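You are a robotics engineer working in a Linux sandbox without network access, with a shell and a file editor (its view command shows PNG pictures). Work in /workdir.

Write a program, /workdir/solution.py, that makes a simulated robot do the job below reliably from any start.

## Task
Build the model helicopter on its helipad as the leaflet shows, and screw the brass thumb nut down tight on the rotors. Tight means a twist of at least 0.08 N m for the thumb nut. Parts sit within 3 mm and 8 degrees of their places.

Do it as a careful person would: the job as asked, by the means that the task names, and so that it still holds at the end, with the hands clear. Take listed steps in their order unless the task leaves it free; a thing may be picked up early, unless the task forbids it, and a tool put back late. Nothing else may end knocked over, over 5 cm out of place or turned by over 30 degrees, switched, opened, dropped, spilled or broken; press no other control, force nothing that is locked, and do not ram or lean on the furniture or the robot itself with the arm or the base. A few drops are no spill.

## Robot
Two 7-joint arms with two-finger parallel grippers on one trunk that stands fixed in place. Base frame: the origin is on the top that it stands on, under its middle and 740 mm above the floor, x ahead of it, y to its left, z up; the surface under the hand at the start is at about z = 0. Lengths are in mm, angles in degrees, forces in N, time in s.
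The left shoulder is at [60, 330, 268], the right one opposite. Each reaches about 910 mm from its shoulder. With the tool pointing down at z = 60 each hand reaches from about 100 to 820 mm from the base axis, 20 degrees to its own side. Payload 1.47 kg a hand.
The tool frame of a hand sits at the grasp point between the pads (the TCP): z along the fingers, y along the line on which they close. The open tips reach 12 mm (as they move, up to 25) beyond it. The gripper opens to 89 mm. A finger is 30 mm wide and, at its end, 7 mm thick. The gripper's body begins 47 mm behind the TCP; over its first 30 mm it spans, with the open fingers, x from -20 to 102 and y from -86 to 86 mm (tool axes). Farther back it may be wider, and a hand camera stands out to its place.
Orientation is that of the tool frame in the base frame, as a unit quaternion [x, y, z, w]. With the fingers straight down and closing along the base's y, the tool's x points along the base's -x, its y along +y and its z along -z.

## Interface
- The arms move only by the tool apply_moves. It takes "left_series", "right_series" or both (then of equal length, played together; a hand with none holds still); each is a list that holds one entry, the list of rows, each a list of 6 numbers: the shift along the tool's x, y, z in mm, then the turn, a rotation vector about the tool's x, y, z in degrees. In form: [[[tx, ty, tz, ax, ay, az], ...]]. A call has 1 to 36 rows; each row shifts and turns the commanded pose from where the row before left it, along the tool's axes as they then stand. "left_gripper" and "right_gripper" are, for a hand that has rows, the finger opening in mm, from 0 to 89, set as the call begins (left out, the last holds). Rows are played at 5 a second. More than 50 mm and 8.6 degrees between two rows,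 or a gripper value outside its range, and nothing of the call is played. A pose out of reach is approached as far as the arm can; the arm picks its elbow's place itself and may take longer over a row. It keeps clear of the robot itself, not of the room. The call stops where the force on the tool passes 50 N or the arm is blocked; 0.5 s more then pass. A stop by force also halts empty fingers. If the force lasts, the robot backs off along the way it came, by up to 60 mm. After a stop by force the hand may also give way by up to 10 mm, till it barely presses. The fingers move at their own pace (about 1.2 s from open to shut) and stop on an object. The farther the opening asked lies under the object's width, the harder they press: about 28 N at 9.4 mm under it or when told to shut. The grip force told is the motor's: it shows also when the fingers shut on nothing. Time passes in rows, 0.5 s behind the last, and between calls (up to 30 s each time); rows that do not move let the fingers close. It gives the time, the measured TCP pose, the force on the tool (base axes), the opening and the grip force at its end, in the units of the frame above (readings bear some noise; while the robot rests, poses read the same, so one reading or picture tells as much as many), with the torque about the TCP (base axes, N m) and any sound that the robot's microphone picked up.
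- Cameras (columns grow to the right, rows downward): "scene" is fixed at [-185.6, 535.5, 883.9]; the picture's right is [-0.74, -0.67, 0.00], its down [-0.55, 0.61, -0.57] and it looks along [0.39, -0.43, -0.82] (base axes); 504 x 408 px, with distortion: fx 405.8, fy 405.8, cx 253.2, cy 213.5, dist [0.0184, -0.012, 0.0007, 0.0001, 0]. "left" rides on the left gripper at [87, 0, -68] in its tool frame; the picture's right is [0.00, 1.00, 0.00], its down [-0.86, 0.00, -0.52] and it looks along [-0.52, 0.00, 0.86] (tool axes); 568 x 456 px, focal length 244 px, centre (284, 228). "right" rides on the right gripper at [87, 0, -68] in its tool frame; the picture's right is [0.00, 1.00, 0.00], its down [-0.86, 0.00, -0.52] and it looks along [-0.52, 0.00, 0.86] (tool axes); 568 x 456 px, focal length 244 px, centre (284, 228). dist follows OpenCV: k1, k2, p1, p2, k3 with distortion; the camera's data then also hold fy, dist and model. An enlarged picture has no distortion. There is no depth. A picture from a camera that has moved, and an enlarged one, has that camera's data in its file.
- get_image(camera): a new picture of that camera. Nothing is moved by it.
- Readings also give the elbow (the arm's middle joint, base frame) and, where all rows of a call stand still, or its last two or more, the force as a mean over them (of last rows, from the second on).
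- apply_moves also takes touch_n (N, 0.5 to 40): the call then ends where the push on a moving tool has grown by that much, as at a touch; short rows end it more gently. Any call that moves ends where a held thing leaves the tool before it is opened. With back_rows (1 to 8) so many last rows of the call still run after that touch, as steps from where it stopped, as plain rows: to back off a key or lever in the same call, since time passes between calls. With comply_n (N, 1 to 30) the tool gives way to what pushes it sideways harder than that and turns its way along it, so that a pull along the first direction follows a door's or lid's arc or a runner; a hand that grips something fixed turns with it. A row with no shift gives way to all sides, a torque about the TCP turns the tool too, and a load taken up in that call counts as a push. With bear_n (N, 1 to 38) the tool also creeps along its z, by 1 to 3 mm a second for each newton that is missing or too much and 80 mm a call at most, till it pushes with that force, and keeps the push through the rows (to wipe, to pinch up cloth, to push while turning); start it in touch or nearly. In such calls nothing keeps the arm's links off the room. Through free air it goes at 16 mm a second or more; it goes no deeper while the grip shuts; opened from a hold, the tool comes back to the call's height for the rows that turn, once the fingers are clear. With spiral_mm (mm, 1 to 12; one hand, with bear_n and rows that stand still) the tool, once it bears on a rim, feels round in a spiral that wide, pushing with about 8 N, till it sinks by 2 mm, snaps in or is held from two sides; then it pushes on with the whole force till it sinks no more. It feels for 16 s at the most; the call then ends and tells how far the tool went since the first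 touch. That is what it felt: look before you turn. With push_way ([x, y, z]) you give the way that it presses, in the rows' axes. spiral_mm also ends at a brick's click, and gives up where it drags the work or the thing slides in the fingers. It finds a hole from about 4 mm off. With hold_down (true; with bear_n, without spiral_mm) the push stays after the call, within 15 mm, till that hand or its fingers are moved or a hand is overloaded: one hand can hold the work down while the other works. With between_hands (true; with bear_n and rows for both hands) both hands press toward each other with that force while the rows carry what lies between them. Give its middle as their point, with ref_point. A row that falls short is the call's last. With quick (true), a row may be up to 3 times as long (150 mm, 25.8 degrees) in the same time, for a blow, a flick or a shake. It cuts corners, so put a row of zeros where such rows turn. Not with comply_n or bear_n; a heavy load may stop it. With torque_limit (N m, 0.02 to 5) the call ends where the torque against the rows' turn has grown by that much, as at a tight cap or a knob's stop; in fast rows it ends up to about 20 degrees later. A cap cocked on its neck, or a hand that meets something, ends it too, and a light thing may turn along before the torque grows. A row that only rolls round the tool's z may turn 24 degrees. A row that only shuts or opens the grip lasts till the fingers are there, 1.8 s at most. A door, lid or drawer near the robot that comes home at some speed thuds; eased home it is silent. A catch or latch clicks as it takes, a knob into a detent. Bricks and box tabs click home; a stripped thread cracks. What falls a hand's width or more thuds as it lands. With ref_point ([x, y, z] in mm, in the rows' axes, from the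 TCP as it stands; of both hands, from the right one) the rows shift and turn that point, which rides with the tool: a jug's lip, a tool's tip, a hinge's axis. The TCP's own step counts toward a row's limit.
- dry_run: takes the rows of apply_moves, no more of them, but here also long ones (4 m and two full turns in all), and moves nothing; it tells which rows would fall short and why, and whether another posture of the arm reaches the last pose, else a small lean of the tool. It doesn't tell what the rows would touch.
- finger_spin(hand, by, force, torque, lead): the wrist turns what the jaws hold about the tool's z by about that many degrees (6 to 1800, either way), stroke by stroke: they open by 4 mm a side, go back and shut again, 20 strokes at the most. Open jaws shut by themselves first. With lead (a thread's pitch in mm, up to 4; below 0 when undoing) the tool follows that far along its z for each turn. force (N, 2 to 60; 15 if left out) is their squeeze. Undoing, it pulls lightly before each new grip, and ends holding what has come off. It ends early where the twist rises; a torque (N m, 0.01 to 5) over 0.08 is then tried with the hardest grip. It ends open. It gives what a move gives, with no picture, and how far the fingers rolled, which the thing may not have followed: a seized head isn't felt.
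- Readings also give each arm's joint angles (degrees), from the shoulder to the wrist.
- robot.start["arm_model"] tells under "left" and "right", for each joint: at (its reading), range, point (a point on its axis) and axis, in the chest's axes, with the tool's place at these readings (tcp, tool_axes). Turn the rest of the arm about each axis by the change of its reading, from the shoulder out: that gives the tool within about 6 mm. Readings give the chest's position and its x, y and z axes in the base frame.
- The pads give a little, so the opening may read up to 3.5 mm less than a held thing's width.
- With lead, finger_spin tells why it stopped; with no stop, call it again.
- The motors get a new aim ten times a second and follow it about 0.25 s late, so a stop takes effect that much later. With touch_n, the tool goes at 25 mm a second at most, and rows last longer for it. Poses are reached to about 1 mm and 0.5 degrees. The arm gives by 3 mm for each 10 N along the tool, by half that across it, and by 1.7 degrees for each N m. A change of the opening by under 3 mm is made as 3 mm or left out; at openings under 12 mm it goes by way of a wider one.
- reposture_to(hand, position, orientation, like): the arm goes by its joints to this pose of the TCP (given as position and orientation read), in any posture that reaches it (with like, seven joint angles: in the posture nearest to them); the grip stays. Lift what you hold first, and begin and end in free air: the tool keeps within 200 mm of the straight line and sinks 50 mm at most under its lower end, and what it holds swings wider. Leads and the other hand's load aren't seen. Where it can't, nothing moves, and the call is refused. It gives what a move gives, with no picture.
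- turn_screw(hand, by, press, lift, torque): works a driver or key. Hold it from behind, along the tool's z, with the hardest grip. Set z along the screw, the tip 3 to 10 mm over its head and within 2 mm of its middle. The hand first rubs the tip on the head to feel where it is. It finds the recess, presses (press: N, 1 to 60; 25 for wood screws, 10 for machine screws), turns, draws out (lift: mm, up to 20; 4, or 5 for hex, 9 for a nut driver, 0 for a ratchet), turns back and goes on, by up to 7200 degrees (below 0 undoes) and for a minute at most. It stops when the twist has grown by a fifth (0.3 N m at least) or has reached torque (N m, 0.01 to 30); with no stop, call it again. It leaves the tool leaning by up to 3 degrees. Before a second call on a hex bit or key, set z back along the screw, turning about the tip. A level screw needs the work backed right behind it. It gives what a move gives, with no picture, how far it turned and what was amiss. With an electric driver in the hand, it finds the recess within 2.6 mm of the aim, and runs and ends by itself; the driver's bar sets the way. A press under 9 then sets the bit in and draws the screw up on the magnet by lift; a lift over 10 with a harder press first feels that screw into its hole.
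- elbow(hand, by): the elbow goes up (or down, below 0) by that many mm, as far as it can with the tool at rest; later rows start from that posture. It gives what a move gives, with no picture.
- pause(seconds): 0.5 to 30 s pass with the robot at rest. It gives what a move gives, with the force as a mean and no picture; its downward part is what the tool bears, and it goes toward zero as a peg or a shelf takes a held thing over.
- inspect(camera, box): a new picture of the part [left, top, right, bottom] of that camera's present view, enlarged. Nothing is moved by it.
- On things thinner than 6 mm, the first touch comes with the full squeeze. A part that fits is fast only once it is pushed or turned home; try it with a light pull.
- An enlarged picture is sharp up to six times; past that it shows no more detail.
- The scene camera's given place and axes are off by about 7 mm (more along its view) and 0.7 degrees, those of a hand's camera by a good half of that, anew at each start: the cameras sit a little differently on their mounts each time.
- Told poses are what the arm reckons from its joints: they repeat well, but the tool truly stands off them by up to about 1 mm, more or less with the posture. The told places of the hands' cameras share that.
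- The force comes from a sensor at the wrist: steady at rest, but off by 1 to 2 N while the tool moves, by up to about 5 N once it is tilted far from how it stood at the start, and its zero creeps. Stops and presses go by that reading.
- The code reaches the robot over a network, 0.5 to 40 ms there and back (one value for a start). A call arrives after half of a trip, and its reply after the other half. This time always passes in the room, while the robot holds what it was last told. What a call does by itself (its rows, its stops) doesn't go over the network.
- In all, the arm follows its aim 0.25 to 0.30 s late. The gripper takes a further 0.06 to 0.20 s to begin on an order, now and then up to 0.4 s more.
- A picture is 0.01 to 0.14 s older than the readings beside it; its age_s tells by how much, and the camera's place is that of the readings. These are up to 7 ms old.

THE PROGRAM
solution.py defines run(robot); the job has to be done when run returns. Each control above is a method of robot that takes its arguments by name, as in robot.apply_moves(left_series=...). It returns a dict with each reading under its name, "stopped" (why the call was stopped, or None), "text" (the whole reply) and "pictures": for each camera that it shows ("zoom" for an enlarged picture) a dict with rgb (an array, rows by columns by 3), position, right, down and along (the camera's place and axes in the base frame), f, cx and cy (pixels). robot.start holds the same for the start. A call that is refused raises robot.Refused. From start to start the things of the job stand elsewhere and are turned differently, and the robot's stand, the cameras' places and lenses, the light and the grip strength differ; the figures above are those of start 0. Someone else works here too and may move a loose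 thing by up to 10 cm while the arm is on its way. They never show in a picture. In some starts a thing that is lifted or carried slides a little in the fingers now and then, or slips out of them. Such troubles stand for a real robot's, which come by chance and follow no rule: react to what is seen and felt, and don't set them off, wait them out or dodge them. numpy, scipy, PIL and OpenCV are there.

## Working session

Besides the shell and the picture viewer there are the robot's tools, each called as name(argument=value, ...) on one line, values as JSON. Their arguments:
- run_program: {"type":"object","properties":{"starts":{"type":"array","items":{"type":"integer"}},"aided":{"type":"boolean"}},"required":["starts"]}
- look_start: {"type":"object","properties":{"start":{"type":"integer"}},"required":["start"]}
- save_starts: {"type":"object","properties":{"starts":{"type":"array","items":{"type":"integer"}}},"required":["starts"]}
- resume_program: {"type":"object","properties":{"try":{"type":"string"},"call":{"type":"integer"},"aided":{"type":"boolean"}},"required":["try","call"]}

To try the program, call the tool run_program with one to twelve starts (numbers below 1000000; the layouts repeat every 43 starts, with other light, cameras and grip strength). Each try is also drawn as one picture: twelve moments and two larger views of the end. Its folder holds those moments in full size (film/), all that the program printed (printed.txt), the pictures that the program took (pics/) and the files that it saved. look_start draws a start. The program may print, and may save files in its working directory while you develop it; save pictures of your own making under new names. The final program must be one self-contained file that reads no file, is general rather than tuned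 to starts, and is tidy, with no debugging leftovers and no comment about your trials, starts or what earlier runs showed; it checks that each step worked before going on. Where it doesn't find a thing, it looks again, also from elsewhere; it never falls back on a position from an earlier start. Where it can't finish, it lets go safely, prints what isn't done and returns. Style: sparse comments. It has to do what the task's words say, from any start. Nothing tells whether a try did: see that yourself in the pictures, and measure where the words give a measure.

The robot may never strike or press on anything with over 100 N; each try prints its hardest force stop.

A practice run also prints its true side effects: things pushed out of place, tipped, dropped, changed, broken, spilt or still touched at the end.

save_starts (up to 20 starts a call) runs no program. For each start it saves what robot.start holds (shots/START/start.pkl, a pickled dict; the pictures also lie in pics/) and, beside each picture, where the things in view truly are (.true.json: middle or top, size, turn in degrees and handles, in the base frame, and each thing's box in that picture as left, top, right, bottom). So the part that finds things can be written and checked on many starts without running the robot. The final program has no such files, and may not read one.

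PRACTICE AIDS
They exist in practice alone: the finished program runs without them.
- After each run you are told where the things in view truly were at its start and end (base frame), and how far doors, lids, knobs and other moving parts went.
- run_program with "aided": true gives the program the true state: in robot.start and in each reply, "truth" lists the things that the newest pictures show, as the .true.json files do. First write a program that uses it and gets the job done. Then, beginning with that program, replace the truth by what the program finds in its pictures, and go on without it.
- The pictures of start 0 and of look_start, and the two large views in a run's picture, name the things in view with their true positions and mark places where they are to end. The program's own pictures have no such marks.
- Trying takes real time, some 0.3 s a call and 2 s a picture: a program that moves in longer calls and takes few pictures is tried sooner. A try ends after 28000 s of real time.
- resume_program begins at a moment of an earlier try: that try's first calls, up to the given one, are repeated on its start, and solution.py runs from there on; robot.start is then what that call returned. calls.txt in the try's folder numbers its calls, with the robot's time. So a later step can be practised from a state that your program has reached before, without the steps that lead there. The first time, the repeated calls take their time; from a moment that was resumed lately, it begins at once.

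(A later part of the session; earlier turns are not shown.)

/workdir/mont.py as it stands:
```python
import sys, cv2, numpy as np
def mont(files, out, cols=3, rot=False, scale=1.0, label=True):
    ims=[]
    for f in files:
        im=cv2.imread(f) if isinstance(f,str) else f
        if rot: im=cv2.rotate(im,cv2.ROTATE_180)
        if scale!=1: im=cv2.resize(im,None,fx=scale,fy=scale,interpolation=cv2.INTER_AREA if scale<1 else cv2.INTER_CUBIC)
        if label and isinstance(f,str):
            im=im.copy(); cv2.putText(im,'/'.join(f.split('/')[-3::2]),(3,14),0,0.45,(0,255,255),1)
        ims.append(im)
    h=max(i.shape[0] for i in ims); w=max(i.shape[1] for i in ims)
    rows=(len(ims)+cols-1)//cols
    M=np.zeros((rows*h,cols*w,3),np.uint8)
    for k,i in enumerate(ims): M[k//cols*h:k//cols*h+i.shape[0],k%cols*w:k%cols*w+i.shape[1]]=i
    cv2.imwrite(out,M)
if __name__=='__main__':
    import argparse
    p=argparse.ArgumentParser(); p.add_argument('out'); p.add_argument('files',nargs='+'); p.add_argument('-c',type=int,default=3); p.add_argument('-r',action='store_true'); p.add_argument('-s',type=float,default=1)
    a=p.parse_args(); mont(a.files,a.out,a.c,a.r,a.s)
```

View /workdir/tmp/a.png

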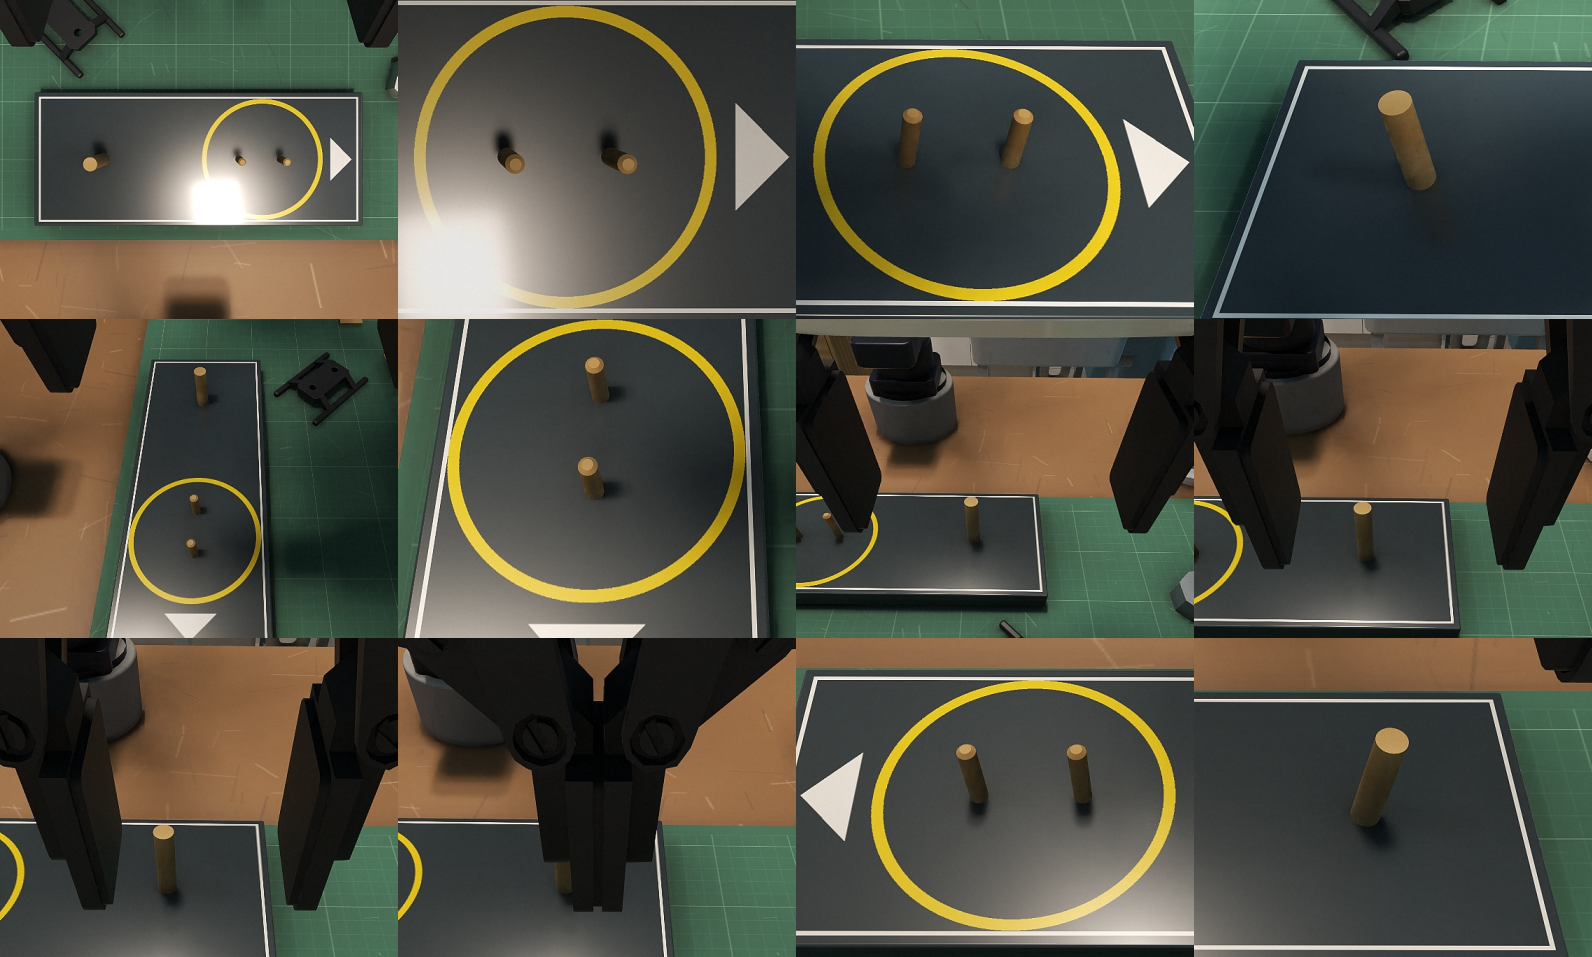

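```bash
mkdir -p /workdir/src /workdir/dev; cd /workdir; cat > src/a_geom.py <<'EOF'
import itertools

import cv2
import numpy as np
from scipy.spatial.transform import Rotation

X, Y, Z = np.eye(3)


def unit(v):
    return v / np.maximum(np.linalg.norm(v, axis=-1, keepdims=True), 1e-12)


def rot(axis, degrees=1.0):
    return Rotation.from_rotvec(np.radians(degrees) * np.asarray(axis, float)).as_matrix()


def rotvec(R):
    return np.degrees(Rotation.from_matrix(R[:3, :3]).as_rotvec())


def pose(p=(0, 0, 0), R=np.eye(3)):
    T = np.eye(4)
    T[:3, :3], T[:3, 3] = R, p
    return T


def inv(T):
    return pose(-T[:3, :3].T @ T[:3, 3], T[:3, :3].T)


def apply(T, pts):
    return np.asarray(pts, float) @ T[:3, :3].T + T[:3, 3]


def shifted(T, by):
    return pose(T[:3, 3] + by, T[:3, :3])


def angle(a, b):
    return np.degrees(np.arccos(np.clip(np.dot(unit(a), unit(b)), -1, 1)))


def swing(a, b):
    """The smallest rotation that takes direction a to direction b."""
    axis = np.cross(a, b)
    if np.linalg.norm(axis) < 1e-9:
        axis = np.cross(a, X if abs(a[0]) < 0.9 else Y)
    return rot(unit(axis), angle(a, b))


class Solid:
    """A convex body lofted between two rings of points."""

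    def __init__(self, a, b, colour):
        a, b = np.array(a, float), np.array(b, float)
        n = len(a)
        self.points, self.colour = np.vstack([a, b]), colour
        self.faces = [a, b] + [np.array([a[i], a[(i + 1) % n], b[(i + 1) % n], b[i]]) for i in range(n)]
        middles = np.array([f.mean(0) for f in self.faces])
        normals = unit(np.array([np.cross(f - m, np.roll(f, -1, 0) - m).sum(0) for f, m in zip(self.faces, middles)]))
        normals *= np.sign(np.sum(normals * (middles - self.points.mean(0)), 1))[:, None]
        self.normals, self.offsets = normals, np.sum(normals * middles, 1)
        self.edges = []
        for i in range(n):
            j, side = (i + 1) % n, normals[2 + i]
            self.edges += [(a[i], a[j], normals[0], side, 0), (b[i], b[j], normals[1], side, 0),
                           (a[j], b[j], side, normals[2 + j], 0)]


def level(outline, z):
    return [(x, y, z) for x, y in outline]


def prism(outline, z0, z1, colour, top=None):
    return Solid(level(outline, z0), level(outline if top is None else top, z1), colour)


def mirrored(half):
    return list(half) + [(x, -y) for x, y in half[::-1]]


def circle(x, y, r, n=24):
    return [(x + r * np.cos(a), y + r * np.sin(a)) for a in np.arange(n) * 2 * np.pi / n]


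def rect(x0, x1, y0, y1):
    return [(x0, y0), (x1, y0), (x1, y1), (x0, y1)]


def chamfered(x0, x1, y, cx, cy):
    return mirrored([(x0, cy - y), (x0 + cx, -y), (x1 - cx, -y), (x1, cy - y)])


def marking(ring, normal, bright):
    """Edges of a painted shape or hole; bright is +1 if its inside is the lighter side, -1 if the darker."""
    ring, normal = np.array(ring, float), np.array(normal, float)
    if np.cross(ring - ring.mean(0), np.roll(ring, -1, 0) - ring.mean(0)).sum(0) @ normal < 0:
        ring = ring[::-1]
    return [(p, q, normal, normal, bright) for p, q in zip(ring, np.roll(ring, -1, 0))]


class Shape:
    """Convex solids with points sampled along their edges."""

    def __init__(self, solids, markings=(), step=1.5):
        self.solids = solids
        self.points = np.vstack([s.points for s in solids])
        self.normals = np.vstack([s.normals for s in solids])
        self.offsets = np.concatenate([s.offsets for s in solids])
        self.first = np.cumsum([0] + [len(s.offsets) for s in solids[:-1]])
        self.low, self.high = self.points.min(0), self.points.max(0)
        self.middle, self.radius = (self.low + self.high) / 2, np.linalg.norm(self.high - self.low) / 2
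        edges = [e for s in solids for e in s.edges] + list(markings)
        p, q, n1, n2, bright = (np.array(c) for c in zip(*edges))
        self.ends = p, q
        count = np.maximum(1, np.round(np.linalg.norm(q - p, axis=1) / step)).astype(int)
        k = np.repeat(np.arange(len(p)), count)
        t = np.concatenate([(np.arange(c) + 0.5) / c for c in count])
        at = p[k] + (q - p)[k] * t[:, None]
        painted = k >= len(edges) - len(markings)
        beside = unit(np.cross(unit(n1 + n2)[k], (q - p)[k]))
        buried = (self.distance(at + 0.12 * unit(n1 + n2)[k] + 0.2 * beside) < 0) & \
                 (self.distance(at + 0.12 * unit(n1 + n2)[k] - 0.2 * beside) < 0)
        flush = np.zeros(len(k), bool)
        for n in (n1[k], n2[k]):
            onward = unit(np.cross(n, (q - p)[k]))
            flat = [(self.distance(at + s * onward - 0.1 * n) < 0) & (self.distance(at + s * onward + 0.1 * n) > 0)
                    for s in (0.5, -0.5)]
            flush |= flat[0] & flat[1]
        keep = painted | ~(buried | flush)
        k = self.edge = k[keep]
        self.along, self.at = t[keep], at[keep]
        self.tangent, self.n1, self.n2, self.bright = unit(q - p)[k], n1[k], n2[k], bright[k]
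        self.sharp = painted[keep] | (np.sum(self.n1 * self.n2, 1) < 0.9)

    def distances(self, pts):
        return np.maximum.reduceat(pts @ self.normals.T - self.offsets, self.first, axis=1)

    def distance(self, pts):
        """A lower bound of each point's distance from the shape; negative inside."""
        return self.distances(pts).min(1)

    def hides(self, pts, eye, grow=-0.15):
        """Whether the shape lies between each point and the eye."""
        gap = self.offsets + grow - pts @ self.normals.T
        rate = (eye - pts) @ self.normals.T
        t = gap / np.where(np.abs(rate) < 1e-9, 1e-9, rate)
        enter = np.maximum.reduceat(np.where(rate <= -1e-9, t, 0), self.first, axis=1)
        leave = np.minimum.reduceat(np.where(rate > -1e-9, t, 1), self.first, axis=1)
        return (np.maximum(enter, 0) < np.minimum(leave, 1)).any(1)

    def seen_edges(self, eye):
        """Indices of the edge points in sight from the eye, and which of them lie on an outline."""
        ray = eye - self.at
        f1, f2 = np.sum(ray * self.n1, 1) > 0, np.sum(ray * self.n2, 1) > 0
        k = np.flatnonzero((f1 != f2) | (f1 & self.sharp))
        k = k[~self.hides(self.at[k], eye)]
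        return k, (f1 != f2)[k]
EOF
cat > dev/gfit.py <<'EOF'
import sys,pickle; sys.path.insert(0,'/workdir'); sys.path.insert(0,'/workdir/src')
from a_geom import *
from mont import mont
def pin(x,y,z0,z1,r,rt,c,col='wood'):
    return [prism(circle(x,y,r,16),z0,z1-c,col),prism(circle(x,y,r,16),z1-c,z1,col,circle(x,y,rt,16))]
def hole(x,y,z,r,up=1): return marking(level(circle(x,y,r),z),Z*up,-1)
class P(dict):
    __getattr__=dict.__getitem__
def helipad(p):
    s=[prism(rect(-135,135,-55,55),0,p.h,'dark'),prism(circle(p.px,0,p.pr),p.h,57,'wood')]
    for x in (p.x1,p.x2): s+=pin(x,0,p.h,p.ph,p.r,p.rt,p.c)
    z=p.h+p.dz
    m=marking(level(rect(-p.bx,p.bx,-p.by,p.by),z),Z,1)+marking(level(rect(-p.ix,p.ix,-p.iy,p.iy),z),Z,-1)
    m+=marking(level(circle(p.cx,0,p.ro,64),z),Z,1)+marking(level(circle(p.cx,0,p.ri,64),z),Z,-1)
    m+=marking(level([(p.a0,-p.aw),(p.a1,0),(p.a0,p.aw)],z),Z,1)
    return Shape(s,m,2.5)
def cabin(p):
    s=[prism(mirrored([(p.b0,-22),(p.b1,-22)]),0,p.roof,'grey'),
       prism(mirrored([(p.b1,-p.w1),(p.n1,-p.w2),(65,-p.w3)]),0,p.deck,'grey'),
       prism(mirrored([(-65,-p.w4),(p.b0,-p.w5)]),p.tz,p.tdeck,'grey')]
    s+=pin(p.mx,0,p.roof,110,p.mr,p.mrt,p.mc,'brass')+pin(p.rx,0,p.roof,p.rz,p.r,p.rt,p.c)
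    for y in (-1,1): s+=pin(p.nx,y*p.ny,p.deck,p.nz,p.r,p.rt,p.c)
    for x in (p.t1,p.t2): s+=pin(x,0,p.tdeck,p.tpz,p.r,p.rt,p.c)
    m=[]
    for y in (-1,1):
        f=lambda o:[(a,22*y,b) for a,b in o]
        m+=marking(f(rect(p.wa,p.wb,p.wz0,p.wz1)),Y*y,0)+marking(f(rect(p.wc,p.wd,p.wz0,p.wz1)),Y*y,0)+marking(f(rect(p.s0,p.s1,p.sz0,p.sz1)),Y*y,0)
    return Shape(s,m)
def boom(p):
    s=[prism(mirrored([(-66,-p.w0),(p.xm,-p.wm),(66,-p.w1)]),0,p.h,'grey'),prism(rect(p.s0,p.s1,-24,24),p.sz0,p.sz1,'orange')]
    for x in (p.t1,p.t2): s+=pin(x,0,p.h,24,p.r,p.rt,p.c)
    return Shape(s)
def gear(p):
    s=[prism(chamfered(p.x0,p.x1,p.w,p.cx,p.cy),p.z0,15,'dark')]
    for y in (-1,1):
        o=[(y*(28-p.sw/2)+a,p.sh/2+b) for a,b in chamfered(-p.sw/2,p.sw/2,p.sh/2,p.sc,p.sc)]
        s.append(Solid([(-42,a,b) for a,b in o],[(42,a,b) for a,b in o],'dark'))
        for x in (p.l1,p.l2):
            o=[(p.ya*y,p.za),(p.yb*y,p.zb),(p.yb*y-3*y,p.zb-3),(p.ya*y-3*y,p.za-3)]
            s.append(Solid([(x-p.lw,a,b) for a,b in o],[(x+p.lw,a,b) for a,b in o],'dark'))
    return Shape(s,hole(p.h1,0,15,p.r)+hole(p.h2,0,15,p.r),1)
def canopy(p):
    o=mirrored([(-17,-21),(p.x1,-p.y1),(17,-p.y2)]); t=mirrored([(p.t0,-p.u0),(p.t1,-p.u1),(p.t2,-p.u2)])
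    return Shape([prism(o,0,p.h,'blue'),prism(o,p.h,p.H,'blue',t)],step=1)
def fin(p):
    o=[(p.a,p.h),(p.b,p.h),(p.c,33),(-17,33)]
    return Shape([prism(chamfered(p.x0,17,7,p.cx,p.cy),0,p.h,'red'),Solid([(a,-p.w,b) for a,b in o],[(a,p.w,b) for a,b in o],'red')],step=1)
def cowl(p):
    m=hole(p.h1,0,16,p.r)+hole(p.h2,0,16,p.r)
    for y in (-1,1): m+=marking([(a,17*y,b) for a,b in rect(p.v0,p.v1,p.vz0,p.vz1)],Y*y,-1)
    return Shape([prism(mirrored([(-26,-p.ya),(p.xa,-17),(p.xb,-17),(26,-p.yb)]),0,16,'white')],m,1)
def nut(p): return Shape([prism(circle(0,0,p.R,12),0,p.h,'brass')],hole(0,0,p.h,p.r),1)
def spacer(p): return Shape([prism(circle(0,0,p.R),0,p.h,'steel')],hole(0,0,p.h,p.r),1)
def rotor(p):
    return Shape([prism(circle(0,0,p.R),0,14,'grey'),prism(rect(-p.t,p.t,-p.w,p.w),p.z0,p.z1,'dark'),prism(rect(p.t,104,-p.tw,p.tw),p.tz0,p.tz1,'yellow'),prism(rect(-104,-p.t,-p.tw,p.tw),p.tz0,p.tz1,'yellow')],hole(0,0,14,p.r))
M={'helipad':(helipad,dict(h=12,px=-86,pr=5,x1=34,x2=70,ph=37,r=3,rt=1.8,c=2,dz=0.2,bx=132,by=52,ix=130.5,iy=50.5,cx=52,ro=50,ri=46,a0=108,a1=126,aw=18)),
'cabin':(cabin,dict(b0=-37,b1=29,roof=42,w1=21.5,n1=55,w2=18,w3=9,deck=16,w4=11,w5=19,tz=10,tdeck=28,mx=-4,mr=3,mrt=2,mc=2,rx=-26,rz=50,r=3,rt=1.8,c=2,nx=43,ny=8,nz=24,t1=-58,t2=-45,tpz=36,wa=-29,wb=-9,wc=0,wd=20,wz0=24,wz1=36,s0=-36,s1=28,sz0=10,sz1=15)),
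'tail boom':(boom,dict(w0=7,xm=36,wm=11,w1=11,h=16,s0=-37,s1=-19,sz0=10,sz1=14,t1=-57.5,t2=-44.5,r=3,rt=1.8,c=2)),
'landing gear':(gear,dict(x0=-28,x1=28,w=13,cx=4,cy=4,z0=3,sw=6,sh=6,sc=1.6,l1=-21,l2=21,ya=13,za=15,yb=26,zb=6,lw=3,h1=-18,h2=18,r=3.5)),
'canopy':(canopy,dict(x1=7,y1=18,y2=8,t0=-17,u0=18,t1=-6,u1=15,t2=-1,u2=7,h=8,H=25)),
'tail fin':(fin,dict(x0=-11,cx=2,cy=2,h=12,a=-11,b=16,c=-4,w=3.5)),
'engine cowl':(cowl,dict(h1=-18,h2=2,r=3.4,v0=-12,v1=12,vz0=5,vz1=11,ya=12,xa=-18,xb=18,yb=10)),
'thumb nut':(nut,dict(R=13,h=11,r=3.2)),'rotor spacer':(spacer,dict(R=8,h=12,r=3.4)),
'rotor2':(rotor,dict(R=11,t=88,w=6.5,z0=6,z1=10,tw=6.5,tz0=6,tz1=10,r=3.3))}
class V:
    def __init__(s,n,h,p):
        s.n,s.h=n,h; s.T=pose(p['position'],Rotation.from_matrix(np.c_[p['right'],p['down'],p['along']]).as_matrix()); s.f=p['f']; s.c=np.array([p['cx'],p['cy']])-.5; s.rgb=p['rgb']
        s.im=cv2.GaussianBlur(np.log(p['rgb'].astype(np.float32)+25),(0,0),1.0)
    def cam(s,HE,d=np.zeros(6)):
        e=HE[s.h]; return shifted(s.T@pose(e[:3],rot(e[3:]+d[3:])),d[:3])
    def proj(s,C,p):
        q=apply(inv(C),p); return q[:,:2]/q[:,2:]*s.f+s.c
def match(v,C,sh,T,rng):
    k,_=sh.seen_edges(apply(inv(T),C[:3,3]))
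    u=v.proj(C,apply(T,sh.at[k])); t=unit(v.proj(C,apply(T,sh.at[k]+.1*sh.tangent[k]))-u); n=np.c_[t[:,1],-t[:,0]]
    ok=(u>rng+3).all(1)&(u<np.array([565,453])-rng).all(1); k,u,t,n=k[ok],u[ok],t[ok],n[ok]
    if not len(k): return k,u,n,np.zeros(0)
    s=np.arange(-rng-1,rng+1.01,.5)
    pr=0
    for a in (-1.5,0,1.5):
        g=(u[:,None]+n[:,None]*s[None,:,None]+a*t[:,None]).astype(np.float32); pr=pr+cv2.remap(v.im,g[...,0],g[...,1],cv2.INTER_LINEAR)/3
    d=pr[:,2:]-pr[:,:-2]; g=np.linalg.norm(d,axis=2); b=sh.bright[k][:,None]
    g=np.where(b*d[...,:2].sum(2)<0,0,g); s=s[1:-1]
    pk=(g[:,1:-1]>g[:,:-2])&(g[:,1:-1]>=g[:,2:])&(g[:,1:-1]>.035)
    sc=np.where(pk,np.sqrt(g[:,1:-1])*np.exp(-2*(s[1:-1]/rng)**2),0); j=sc.argmax(1)+1; i=np.arange(len(k))
    off=s[j]+.25*(g[i,j-1]-g[i,j+1])/np.minimum(g[i,j-1]-2*g[i,j]+g[i,j+1],-1e-6)
    ok=sc.max(1)>0
    return k[ok],(u+n*off[:,None])[ok],n[ok],np.minimum(g[i,j]/.12,1)[ok]
def draw(v,C,sh,T):
    im=np.ascontiguousarray((255*(v.rgb[:,:,::-1]/255.)**.7).astype(np.uint8)); k,_=sh.seen_edges(apply(inv(T),C[:3,3]))
    for u in v.proj(C,apply(T,sh.at[k])): cv2.circle(im,tuple(int(x) for x in np.round(u*8)),6,(255,0,255),-1,cv2.LINE_AA,3)
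    return im
def load():
    vs=[]
    for r in ('005','006'):
        TR,log=pickle.load(open(f'/workdir/runs/{r}_start1/log.pkl','rb')); vs+=[V(l[0],l[1],l[3]) for l in log if l[0] in M]
    Ts={n:pose(TR[n]['centre'][:2]+[TR[n]['foot_top_z'][0]],rot(Z,TR[n]['yaw'])) for n in M}
    return vs,Ts
def fit(name,vs,Ts,HE,DV,rngs,geo=True,he=False):
    f,p=M[name]; keys=list(p) if geo else []; vs=[v for v in vs if v.n==name]; p0=dict(p)
    for rng in rngs:
        sh=f(P(p)); T=Ts[name]; dg=[]
        for kk in keys:
            q=P(p); q[kk]+=.01; e=f(q).ends; dg.append((e[0][sh.edge]+(e[1]-e[0])[sh.edge]*sh.along[:,None]-sh.at)/.01)
        nv=len(vs); N=len(keys)+3+6+3*nv; A=[];B=[];W=[]
        for iv,v in enumerate(vs):
            d=DV.setdefault(id(v),np.zeros(6)); C=v.cam(HE,d); k,u,n,w=match(v,C,sh,T,rng)
            if not len(k): continue
            r=lambda C=C,T=T,x=sh.at[k]:np.sum((v.proj(C,apply(T,x))-u)*n,1)
            r0=r(); J=np.zeros((len(k),N))
            for i,g in enumerate(dg): J[:,i]=(r(x=sh.at[k]+g[k]*.01)-r0)/.01
            o=len(keys)
            for i,D in enumerate((pose(X*.01),pose(Y*.01),pose(R=rot(Z,.01)))): J[:,o+i]=(r(T=T@D)-r0)/.01
            if he:
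                for i in range(6):
                    H=dict(HE); H[v.h]=HE[v.h]+np.eye(6)[i]*.01; J[:,o+3+i]=(r(C=v.cam(H,d))-r0)/.01
            for i in range(3): J[:,o+9+3*iv+i]=(r(C=v.cam(HE,d+np.eye(6)[i]*.01))-r0)/.01
            A.append(J);B.append(r0);W.append(w)
        A,B,W=np.vstack(A),np.concatenate(B),np.concatenate(W)
        pw=np.r_[np.full(len(keys),1/1.),np.full(3,.01),[.1]*3,[1]*3,np.full(3*nv,5.)]
        pv=np.r_[[p[k]-p0[k] for k in keys],np.zeros(3),HE[vs[0].h]*he,np.concatenate([DV[id(v)][:3] for v in vs])]
        x=np.zeros(N)
        for it in range(8):
            w=W/(1+((B+A@x)/max(.6,rng/4*.8**it))**2)
            x=np.linalg.solve(A.T@(A*w[:,None])+np.diag(pw**2),-A.T@(B*w)-pw**2*pv)
        for i,k in enumerate(keys): p[k]+=x[i]
        o=len(keys); Ts[name]=T@pose([x[o],x[o+1],0],rot(Z,x[o+2]))
        if he: HE[vs[0].h]=HE[vs[0].h]+x[o+3:o+9]
        for iv,v in enumerate(vs): DV[id(v)][:3]+=x[o+9+3*iv:o+12+3*iv]
    print(name,'med',np.median(abs(B)).round(2),Ts[name][:3,3].round(1),rotvec(Ts[name])[2].round(1),'HE',HE[vs[0].h].round(2),'dv',np.abs([DV[id(v)][:3] for v in vs]).max(0).round(2))
    if geo: print('  ',' '.join(f'{k}={v:.2f}' for k,v in p.items()))
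def show(name,vs,Ts,HE,DV,idx=None):
    sh=M[name][0](P(M[name][1])); vs=[v for v in vs if v.n==name]
    return [draw(v,v.cam(HE,DV.get(id(v),np.zeros(6))),sh,Ts[name]) for i,v in enumerate(vs) if idx is None or i in idx]
if __name__=='__main__':
    vs,Ts=load(); HE={'left':np.zeros(6),'right':np.zeros(6)}; DV={}
    fit('helipad',vs,Ts,HE,DV,[30,30,20,15,10,8],False,True); fit('helipad',vs,Ts,HE,DV,[12,10,8,6,4,3,3],True,True)
    fit('engine cowl',vs,Ts,HE,DV,[40,30,20,15,10,8],False,True); fit('engine cowl',vs,Ts,HE,DV,[16,12,10,8,6,4,3,3],True,True)
    for n in M:
        if n in ('helipad','engine cowl'): continue
        fit(n,vs,Ts,HE,DV,[16,10,8],False); fit(n,vs,Ts,HE,DV,[14,12,10,8,6,4,3,3])
    pickle.dump((Ts,HE,[DV.get(id(v)) for v in vs],{n:M[n][1] for n in M}),open('/workdir/tmp/g.pkl','wb'))
    mont(show('helipad',vs,Ts,HE,DV,[3,4])+show('cabin',vs,Ts,HE,DV,[1,3,4])+show('tail boom',vs,Ts,HE,DV,[4])+show('landing gear',vs,Ts,HE,DV,[4])+show('canopy',vs,Ts,HE,DV,[1])+show('tail fin',vs,Ts,HE,DV,[2]),'/workdir/tmp/a.png',3,rot=True)
EOF
time python3 dev/gfit.py
```

```text
helipad med 0.63 [215.1   4.1   8. ] -89.8 HE [ 0.99 -3.98  1.39 -0.14 -0.14 -0.37] dv [2.09 1.21 1.07]
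helipad med 0.17 [215.8   4.5   8. ] -90.0 HE [ 0.37 -0.86 -0.75  0.04 -0.06 -0.14] dv [0.63 0.21 0.44]
   h=16.43 px=-87.88 pr=3.88 x1=33.14 x2=67.23 ph=39.75 r=3.00 rt=1.80 c=-0.75 dz=0.49 bx=131.37 by=51.35 ix=129.71 iy=49.81 cx=52.41 ro=49.76 ri=45.90 a0=108.28 a1=126.00 aw=17.88
engine cowl med 0.47 [ 281.6 -184.9    8. ] -104.2 HE [ 0.19 -1.6   0.67 -0.04 -0.15 -0.25] dv [0.17 0.19 0.21]
engine cowl med 0.22 [ 281.5 -185.     8. ] -104.2 HE [ 0.15 -1.56  0.84 -0.03 -0.14 -0.27] dv [0.18 0.2  0.22]
   h1=-15.99 h2=3.97 r=3.26 v0=-12.19 v1=9.86 vz0=4.64 vz1=10.90 ya=11.91 xa=-18.01 xb=17.92 yb=9.01
cabin med 1.06 [263.9 305.9   8. ] -90.0 HE [ 0.37 -0.86 -0.75  0.04 -0.06 -0.14] dv [0.33 0.28 0.6 ]
cabin med 0.23 [264.  306.5   8. ] -90.0 HE [ 0.37 -0.86 -0.75  0.04 -0.06 -0.14] dv [0.21 0.13 0.38]
   b0=-34.94 b1=28.90 roof=41.60 w1=22.29 n1=54.99 w2=18.05 w3=7.97 deck=15.67 w4=11.86 w5=21.57 tz=12.95 tdeck=23.77 mx=-3.06 mr=2.87 mrt=2.01 mc=1.61 rx=-23.06 rz=50.86 r=2.98 rt=1.78 c=1.51 nx=44.01 ny=8.02 nz=24.79 t1=-58.08 t2=-45.07 tpz=32.98 wa=-27.21 wb=-8.99 wc=0.83 wd=19.02 wz0=24.20 wz1=36.81 s0=-34.28 s1=28.01 sz0=10.11 sz1=16.37
tail boom med 0.73 [351.1 296.5   8. ] 85.5 HE [ 0.37 -0.86 -0.75  0.04 -0.06 -0.14] dv [0.59 0.48 0.86]
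tail boom med 0.18 [351.5 296.5   8. ] 85.5 HE [ 0.37 -0.86 -0.75  0.04 -0.06 -0.14] dv [0.24 0.37 0.64]
   w0=6.94 xm=36.20 wm=10.94 w1=10.88 h=14.64 s0=-36.00 s1=-18.18 sz0=9.53 sz1=12.41 t1=-58.07 t2=-45.05 r=3.00 rt=1.78 c=1.61
landing gear med 0.96 [333.4 117.1   8. ] -135.7 HE [ 0.37 -0.86 -0.75  0.04 -0.06 -0.14] dv [0.36 0.28 0.75]
landing gear med 0.51 [333.2 116.8   8. ] -135.7 HE [ 0.37 -0.86 -0.75  0.04 -0.06 -0.14] dv [0.36 0.45 0.81]
   x0=-26.26 x1=27.44 w=12.84 cx=3.90 cy=2.72 z0=1.42 sw=5.85 sh=5.77 sc=0.68 l1=-19.47 l2=20.53 ya=13.96 za=15.15 yb=27.39 zb=5.79 lw=3.07 h1=-16.40 h2=17.58 r=3.44
canopy med 1.17 [ 228.2 -341.5    8. ] -113.4 HE [ 0.15 -1.56  0.84 -0.03 -0.14 -0.27] dv [0.66 0.6  0.4 ]
canopy med 0.49 [ 228.3 -341.5    8. ] -113.3 HE [ 0.15 -1.56  0.84 -0.03 -0.14 -0.27] dv [0.34 0.49 0.21]
   x1=7.03 y1=17.51 y2=7.93 t0=-16.85 u0=17.37 t1=-6.77 u1=15.00 t2=-1.44 u2=6.92 h=11.74 H=24.58
tail fin med 1.16 [ 270.5 -394.7    0. ] -11.8 HE [ 0.15 -1.56  0.84 -0.03 -0.14 -0.27] dv [0.28 0.24 0.28]
tail fin med 0.3 [ 270.5 -394.6    0. ] -12.2 HE [ 0.15 -1.56  0.84 -0.03 -0.14 -0.27] dv [0.22 0.33 0.23]
   x0=-11.04 cx=2.19 cy=2.21 h=11.83 a=-10.95 b=16.99 c=-3.07 w=3.04
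thumb nut med 0.82 [ 288.  -286.5    8. ] 158.5 HE [ 0.15 -1.56  0.84 -0.03 -0.14 -0.27] dv [0.56 0.9  0.67]
thumb nut med 0.36 [ 287.5 -286.7    8. ] 157.5 HE [ 0.15 -1.56  0.84 -0.03 -0.14 -0.27] dv [0.18 0.28 0.23]
   R=13.07 h=13.00 r=3.20
rotor spacer med 0.54 [181.9 318.4   8. ] 178.4 HE [ 0.37 -0.86 -0.75  0.04 -0.06 -0.14] dv [0.3  0.32 0.35]
rotor spacer med 0.29 [181.8 318.7   8. ] -179.0 HE [ 0.37 -0.86 -0.75  0.04 -0.06 -0.14] dv [0.16 0.1  0.06]
   R=8.04 h=11.09 r=3.24
rotor2 med 0.61 [ 350.7 -234.8    8. ] -90.0 HE [ 0.15 -1.56  0.84 -0.03 -0.14 -0.27] dv [0.19 0.2  0.13]
rotor2 med 0.29 [ 350.4 -234.9    8. ] -90.0 HE [ 0.15 -1.56  0.84 -0.03 -0.14 -0.27] dv [0.26 0.27 0.16]
   R=10.92 t=87.91 w=6.28 z0=4.43 z1=10.64 tw=6.57 tz0=10.67 tz1=10.78 r=2.84
real	0m21.397s
user	0m39.173s
sys	0m0.396s
```

View /workdir/tmp/a.png

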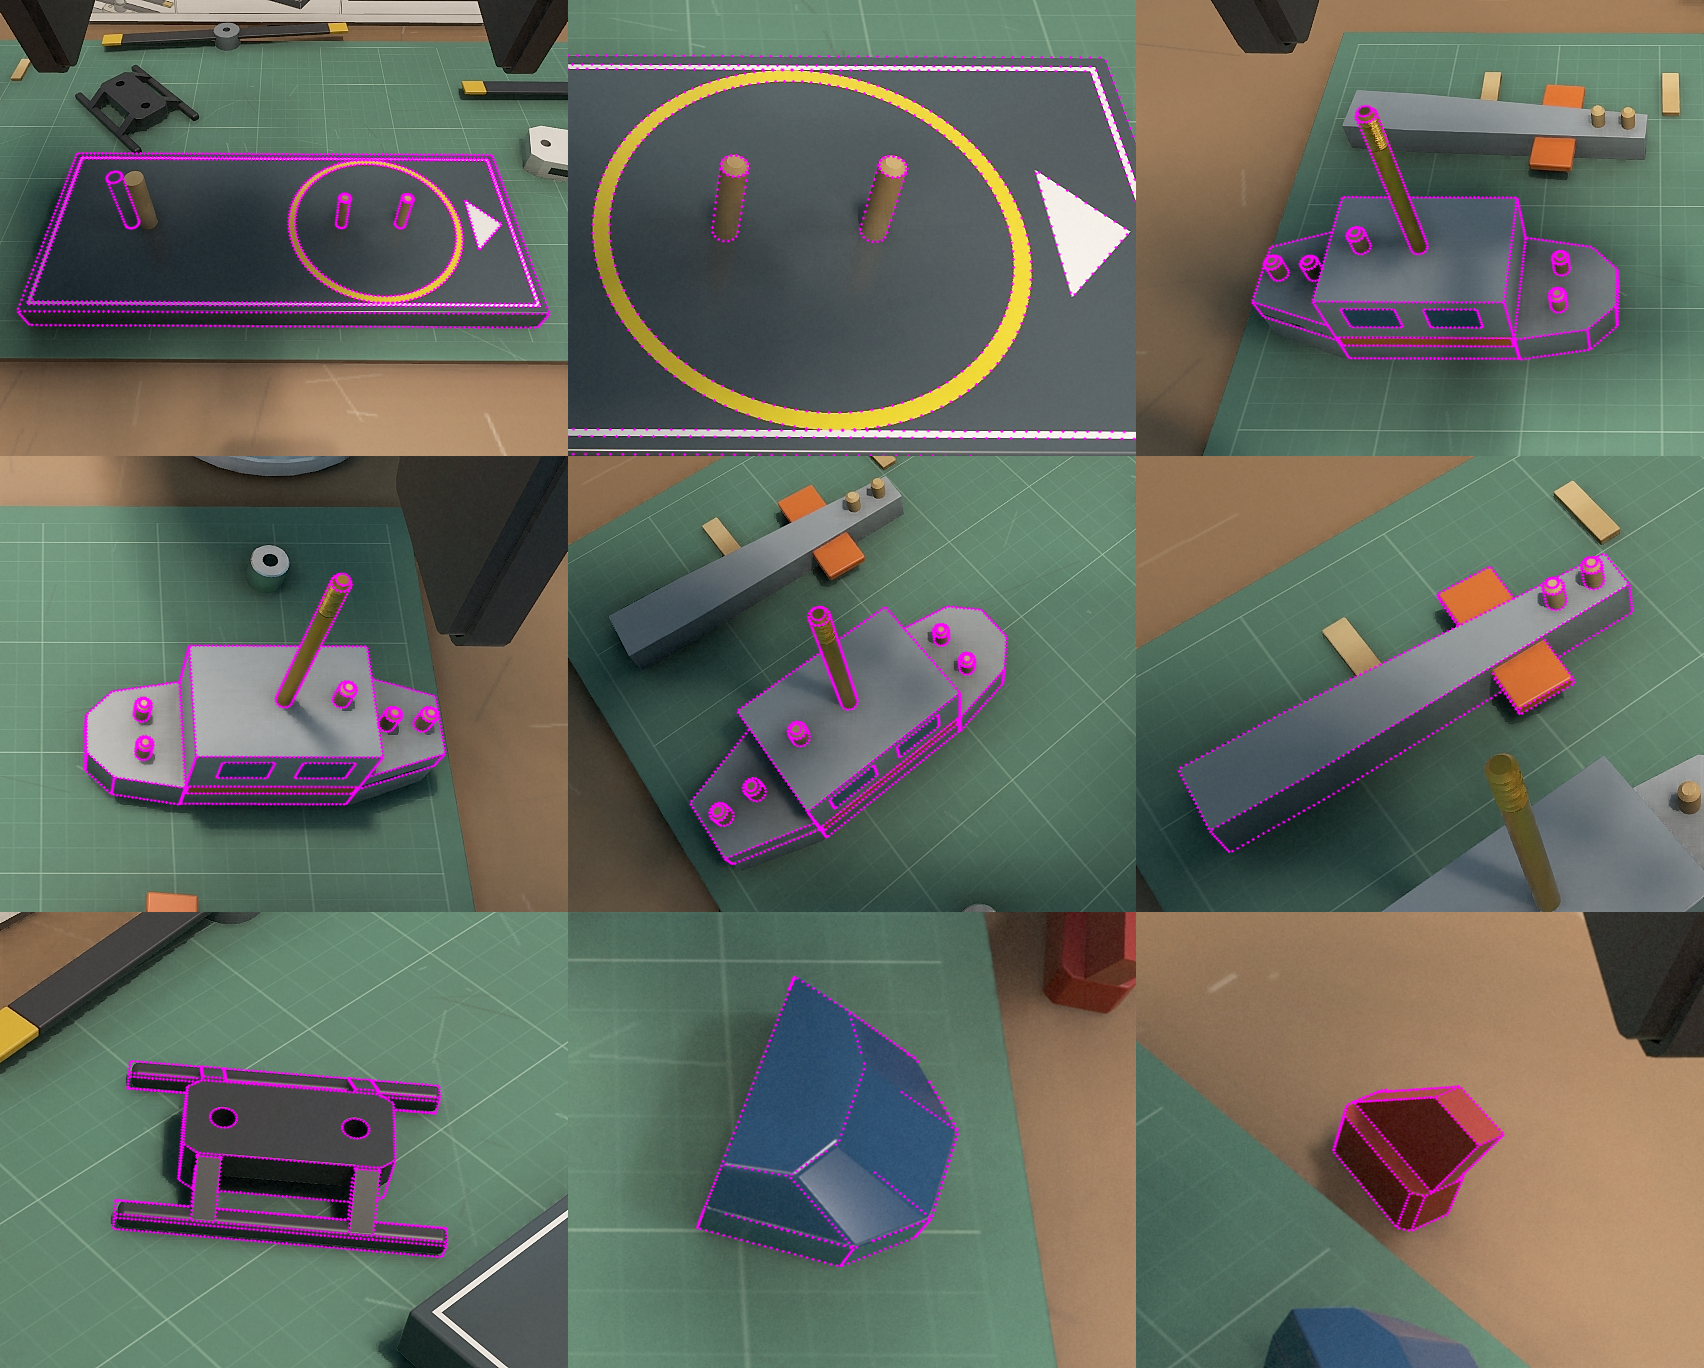

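```bash
cd /workdir; cat > build.py <<'EOF'
import sys,re
out=[]
for f in sys.argv[1:]:
    s=open(f).read()
    s=re.sub(r'^from [a-z]_\w+ import \*\n','',s,flags=re.M)
    out.append(s.strip('\n')+'\n')
open('/workdir/solution.py','w').write('\n\n'.join(out))
EOF
cat > src/d_arm.py <<'EOF'
from a_geom import *

DOWN = np.diag([-1.0, 1.0, -1.0])


class Trouble(Exception):
    """A step did not work."""


class Arm:
    """One arm: its kinematics, its latest readings and its moves."""

    def __init__(self, robot, side, readings):
        self.robot, self.side, self.readings = robot, side, readings
        model = robot.start["arm_model"][side]
        chest = pose(readings["chest position"], np.array(readings["chest axes"]).T)
        self.zero, self.range = np.array(model["at"]), np.array(model["range"])
        self.pivots, self.axes = apply(chest, model["point"]), unit(np.array(model["axis"]) @ chest[:3, :3].T)
        self.tip = chest @ pose(model["tcp"], Rotation.from_matrix(np.array(model["tool_axes"]).T).as_matrix())
        self.base, self.sign = self.pivots[0], self.axes[0, 2]
        self.aim = self.tool

    def read(self, name):
        return np.array(self.readings[f"{self.side}_{name}"], float)

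    @property
    def tool(self):
        return pose(self.read("position"), Rotation.from_quat(self.read("orientation")).as_matrix())

    @property
    def joints(self):
        return self.read("joint angles")

    @property
    def width(self):
        return float(self.read("gripper_width"))

    def forward(self, q):
        """The tool pose and each joint's pivot and axis."""
        turns = Rotation.from_rotvec(self.axes * np.radians(q - self.zero)[:, None]).as_matrix()
        R, t, pivots, axes = np.eye(3), np.zeros(3), [], []
        for turn, p, a in zip(turns, self.pivots, self.axes):
            pivots.append(R @ p + t)
            axes.append(R @ a)
            R = R @ turn
            t = pivots[-1] - R @ p
        return pose(t, R) @ self.tip, np.array(pivots), np.array(axes)

    def solve(self, T, seed):
        """Joint angles for a tool pose with the third joint left as in the seed, or None."""
        q, free = np.array(seed, float), [0, 1, 3, 4, 5, 6]
        for _ in range(25):
            now, pivots, axes = self.forward(q)
            error = np.r_[(T[:3, 3] - now[:3, 3]) / 300, np.radians(rotvec(T[:3, :3] @ now[:3, :3].T))]
            if np.abs(error).max() < 1e-3:
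                q = (q + 180) % 360 - 180
                return q if np.all((q > self.range[:, 0] + 4) & (q < self.range[:, 1] - 4)) else None
            J = np.c_[np.cross(axes, now[:3, 3] - pivots) / 300, axes].T[:, free]
            step = np.degrees(np.linalg.solve(J.T @ J + 1e-3 * np.eye(6), J.T @ error))
            q[free] += step * min(1, 40 / np.abs(step[:5]).max())
        return None

    def posture(self, T):
        """An elbow-up posture for a tool pose, or None."""
        wrist = T[:3, 3] - 200 * T[:3, 2] - self.base
        bearing = self.sign * np.degrees(np.arctan2(wrist[1], wrist[0]))
        for swivel in (0, 20, -20):
            seed = np.array([bearing - swivel, -15, swivel, 125, 0, 70, 0.0])
            twist = (self.forward(seed)[0][:3, :3].T @ T[:3, :3])
            roll = np.degrees(np.arctan2(twist[1, 0] - twist[0, 1], twist[0, 0] + twist[1, 1]))
            seed[6] = roll * np.sign(self.axes[6] @ self.tip[:3, 2])
            q = self.solve(T, seed)
            if q is not None and q[3] < 166 and abs(q[6]) < 166:
                return q
        return None

    def call(self, name, **arguments):
        reply = getattr(self.robot, name)(**arguments)
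        self.readings.update(reply)
        return reply

    def rows(self, goal, step):
        start = self.aim
        shift, turn = goal[:3, 3] - start[:3, 3], rotvec(start[:3, :3].T @ goal[:3, :3])
        n = int(max(1, np.ceil(np.linalg.norm(shift) / step), np.ceil(np.linalg.norm(turn) / min(8, step))))
        return [np.r_[(start[:3, :3] @ rot(turn, i / n)).T @ shift / n, turn / n].tolist() for i in range(n)]

    def play(self, rows, opening=None, **options):
        if opening is not None:
            options[f"{self.side}_gripper"] = float(np.clip(opening, 0, 89))
        return self.call("apply_moves", **{f"{self.side}_series": [rows]}, **options)

    def move(self, goal, step=30, opening=None, **options):
        """Moves in a straight line; returns why it was stopped, or None."""
        rows = self.rows(goal, step)
        for i in range(0, len(rows), 36):
            stopped = self.play(rows[i:i + 36], opening, **options)["stopped"]
            if stopped:
                self.aim = self.tool
                return stopped
        self.aim = goal
        return None

    def grip(self, opening):
        self.play([[0.0] * 6], opening)

    def swing_to(self, T, q):
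        reply = self.call("reposture_to", hand=self.side, position=T[:3, 3].tolist(), like=np.round(q, 2).tolist(),
                          orientation=Rotation.from_matrix(T[:3, :3]).as_quat().tolist())
        self.aim = self.tool if reply["stopped"] else T
        return reply["stopped"]
EOF
cat > dev/x0.py <<'EOF'
import pickle,time
CAM=pose([87,0,-68],np.array([[0,1,0],[-.8554,0,-.518],[-.518,0,.8554]]).T)
def truth(r):
    d={}
    for t in r['truth']:
        n=t['name']
        if n in d: n+='2'
        d[n]=t
    return d
def tpose(t): return pose(t['centre'][:2]+[t['foot_top_z'][0]],rot(Z,t['yaw']))
def tip(w): return 12+np.sqrt(55**2-(35.465-(88.8-w)/2)**2)-42.04
def zoom(a,pt,w):
    q=apply(inv(a.tool@CAM),pt); u=284+244.3*q[0]/q[2]; v=228+244.3*q[1]/q[2]
    hw=min(284,max(47.4,244.3*w/q[2]/2)); hh=hw*456/568
    u=np.clip(u,hw,568-hw); v=np.clip(v,hh,456-hh)
    return a.robot.inspect(camera=a.side,box=[int(round(x)) for x in (u-hw,v-hh,u+hw,v+hh)])['pictures']['zoom']
def go(a,T):
    q=a.posture(T); t=a.readings['clock']; q0=a.joints
    s=a.swing_to(T,q)
    print('go',a.side,T[:3,3].round(),'dq',np.abs(q-q0).max().round(),'t',round(a.readings['clock']-t,1),'qerr',np.abs(a.joints-q).max().round(1),(a.tool[:3,3]-T[:3,3]).round(1),s)
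EOF
cat > t1.py <<'EOF'
def run(robot):
    rd=dict(robot.start); L,R=Arm(robot,'left',rd),Arm(robot,'right',rd); T=truth(robot.start); log=[]
    for n,a,w,gx,gz in (('cabin',L,44,22,22),('tail boom',L,20,10,3),('landing gear',L,56,0,1.5),('canopy',R,40,-4,2),('tail fin',R,14,3,3),('engine cowl',R,34,0,3),('thumb nut',R,26,0,2),('rotor2',R,22,0,2)):
        b=R if a is L else L; s=1 if a is L else -1
        P=tpose(T[n])
        opts=[P@pose([gx,0,gz+tip(w)],rot(Z,y)@DOWN) for y in ((180,) if n=='cabin' else (0,180))]
        G=[g for g in opts if a.posture(g) is not None and a.posture(shifted(g,Z*170)) is not None][0]
        go(b,pose([330,-s*230,260],rot(Z,s*90)@DOWN))
        go(a,shifted(G,Z*170)); a.grip(w+16); a.move(shifted(G,Z*20)); print(a.move(G,10)); a.grip(0)
        print(n,'width',a.width,a.read('finger_force'),a.read('ft_force'))
        log.append((n+' pick',a.side,a.tool,zoom(a,apply(a.tool,[0,0,15]),90),a.width))
        a.move(shifted(G,Z*170)); a.call('pause',seconds=.5); print('  lifted',a.width,a.read('ft_force'),a.read('ft_torque'))
        log.append((n+' held',a.side,a.tool,zoom(a,apply(a.tool,[0,0,15]),max(90,T[n]['size'][0]*1.2)),a.width))
        S=pose([330,s*40,200],rot(X,-s*80)@rot(Z,-s*90)@rot(Z,180)@DOWN)
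        go(a,S)
        p=apply(S@inv(G)@P,[0,0,0])
        Rc=rot(Z,s*90)@rot(Y,-30)@DOWN
        C=pose(p-Rc@CAM[:3,2]*260,Rc@CAM[:3,:3])
        go(b,C@inv(CAM))
        log.append((n+' under',b.side,b.tool,zoom(b,p,T[n]['size'][0]*1.2+20),a.tool@inv(G)@P))
        go(b,pose([330,-s*230,260],rot(Z,s*90)@DOWN))
        go(a,shifted(G,Z*170)); a.move(shifted(G,Z*10)); print(a.move(shifted(G,-Z*3),3,touch_n=4), a.tool[:3,3]-G[:3,3],a.read('ft_force')); a.grip(w+16); a.move(shifted(G,Z*170))
        pickle.dump((T,log),open('log.pkl','wb'))
EOF
python3 build.py src/a_geom.py src/d_arm.py dev/x0.py t1.py
```

```text
(no output)
```

run_program(starts=[1], aided=true)

```text
start 1: the program crashed; ended at 0 s after 0 calls; force stops 0; side effects: none; picture: runs/007_start1/film.png
truly, at the start (base frame, mm): helipad middle [217.0, 5.0, 37.0], turned -90.0 degrees; landing gear middle [334.0, 117.0, 16.0], turned -136.0 degrees; cabin middle [265.0, 307.0, 63.0], turned -90.0 degrees; canopy middle [228.0, -342.0, 21.0], turned -113.0 degrees; tail boom middle [352.0, 297.0, 20.0], turned 86.0 degrees; tail fin middle [270.0, -395.0, 17.0], turned -12.0 degrees; engine cowl middle [281.0, -185.0, 16.0], turned -104.0 degrees; rotor middle [420.0, 55.0, 15.0], turned -84.0 degrees; rotor middle [350.0, -235.0, 15.0], turned -90.0 degrees; rotor spacer middle [183.0, 319.0, 14.0], turned 176.0 degrees; thumb nut middle [287.0, -287.0, 15.0], turned 158.0 degrees; helicopter leaflet middle [555.0, 5.0, 133.0], turned -90.0 degrees; helicopter project board middle [285.0, 5.0, 6.0], turned -90.0 degrees
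truly, at the end (base frame, mm): helipad middle [217.0, 5.0, 37.0], turned -90.0 degrees; landing gear middle [334.0, 117.0, 16.0], turned -136.0 degrees; cabin middle [265.0, 307.0, 63.0], turned -90.0 degrees; canopy middle [228.0, -342.0, 21.0], turned -113.0 degrees; tail boom middle [352.0, 297.0, 20.0], turned 86.0 degrees; tail fin middle [270.0, -395.0, 17.0], turned -12.0 degrees; engine cowl middle [281.0, -185.0, 16.0], turned -104.0 degrees; rotor middle [420.0, 55.0, 15.0], turned -84.0 degrees; rotor middle [350.0, -235.0, 15.0], turned -90.0 degrees; rotor spacer middle [183.0, 319.0, 14.0], turned 176.0 degrees; thumb nut middle [287.0, -287.0, 15.0], turned 158.0 degrees; helicopter leaflet middle [555.0, 5.0, 133.0], turned -90.0 degrees; helicopter project board middle [285.0, 5.0, 6.0], turned -90.0 degrees
Traceback (most recent call last):
  File "solution.py", line 301, in run
    G=[g for g in opts if a.posture(g) is not None and a.posture(shifted(g,Z*170)) is not None][0]
      ~~~~~~~~~~~~~~~~~~~~~~~~~~~~~~~~~~~~~~~~~~~~~~~~~~~~~~~~~~~~~~~~~~~~~~~~~~~~~~~~~~~~~~~~~^^^
IndexError: list index out of range
```

```bash
cd /workdir; cat > tmp/t.py <<'EOF'
import sys; sys.path.insert(0,'src'); import pickle
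from d_arm import *
class Rb: start=pickle.load(open('shots/1/start.pkl','rb'))
a=Arm(Rb,'left',dict(Rb.start))
print(a.forward(a.joints)[0].round(2), a.tool.round(2))
print(a.forward(np.array([-10.6, -49.4, 15.3, 159.6, 12.7, 69.2, 114.9]))[0][:3,3], a.forward(np.array([18.7, -30.4, 28.6, 142.3, 15.5, 65.5, 107.2]))[0][:3,3])
for z in (35,100,200,300):
  for r in (140,170,200,230,260,400,650,720):
    T=pose([60+r,330,z],rot(Z,180)@DOWN)
    q=a.solve(T,[0,-15,0,125,0,70,0]); print(z,r,None if q is None else q.round()[[1,3,5]],end=' | ')
  print()
EOF
python3 tmp/t.py
```

```text
[[ -1.    -0.     0.   429.24]
 [ -0.     1.     0.   173.55]
 [ -0.     0.    -1.   256.82]
 [  0.     0.     0.     1.  ]] [[ -1.    0.    0.  429.2]
 [  0.    1.    0.  172.9]
 [  0.    0.   -1.  256.2]
 [  0.    0.    0.    1. ]]
[299.29083848 300.82991288 199.70683071] [270.0940859   69.52592446 225.05877964]
35 140 None | 35 170 None | 35 200 None | 35 230 [-22. 177.  25.] | 35 260 [-15. 171.  24.] | 35 400 [  9. 144.  28.] | 35 650 [48. 79. 53.] | 35 720 [71. 37. 72.] | 
100 140 None | 100 170 None | 100 200 None | 100 230 [-40. 173.  46.] | 100 260 [-31. 168.  43.] | 100 400 [ -1. 142.  39.] | 100 650 [43. 77. 61.] | 100 720 [71. 27. 82.] | 
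200 140 [-80. 170.  90.] | 200 170 [-70. 168.  82.] | 200 200 [-60. 165.  75.] | 200 230 [-51. 161.  70.] | 200 260 [-43. 157.  65.] | 200 400 [-11. 134.  57.] | 200 650 [38. 67. 74.] | 200 720 None | 
300 140 [-71. 151. 100.] | 300 170 [-64. 150.  95.] | 300 200 [-57. 148.  90.] | 300 230 [-51. 145.  86.] | 300 260 [-44. 142.  82.] | 300 400 [-15. 121.  74.] | 300 650 [42. 44. 93.] | 300 720 None | 
```

```bash
cd /workdir; cat > t1.py <<'EOF'
def run(robot):
    rd=dict(robot.start); L,R=Arm(robot,'left',rd),Arm(robot,'right',rd); T=truth(robot.start); log=[]
    a=L
    go(R,pose([400,-400,300],rot(Z,90)@DOWN))
    for flip in (0,1):
      for yaw in (180,90,20,-90):
        S=pose([380,330,230],rot(Z,yaw)@DOWN)
        q=a.posture(S)
        if flip:
            for sw in (25,-25):
                seed=q.copy(); seed[2]=sw; seed[0]-=sw; seed[4]=170*np.sign(sw); seed[5]=-60; seed[6]+=180
                q2=a.solve(S,seed)
                if q2 is not None: break
            q=q2
        if q is None: print('none',flip,yaw); continue
        t=a.readings['clock']
        try: a.swing_to(S,q)
        except robot.Refused as e: print('refused',flip,yaw,q.round(),e); continue
        print(flip,yaw,q.round(),a.joints,round(a.readings['clock']-t,1),a.read('elbow'))
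        for z in (35,150):
            rows=[list(S[:3,:3].T@[0,0,z-230])+[0,0,0]]+[list(S[:3,:3].T@[-10,0,0])+[0,0,0]]*25
            tx=robot.dry_run(left_series=[rows])['text']; print('   ',z,tx[:330])
    robot.get_image(camera='scene')
EOF
python3 build.py src/a_geom.py src/d_arm.py dev/x0.py t1.py
```

```text
(no output)
```

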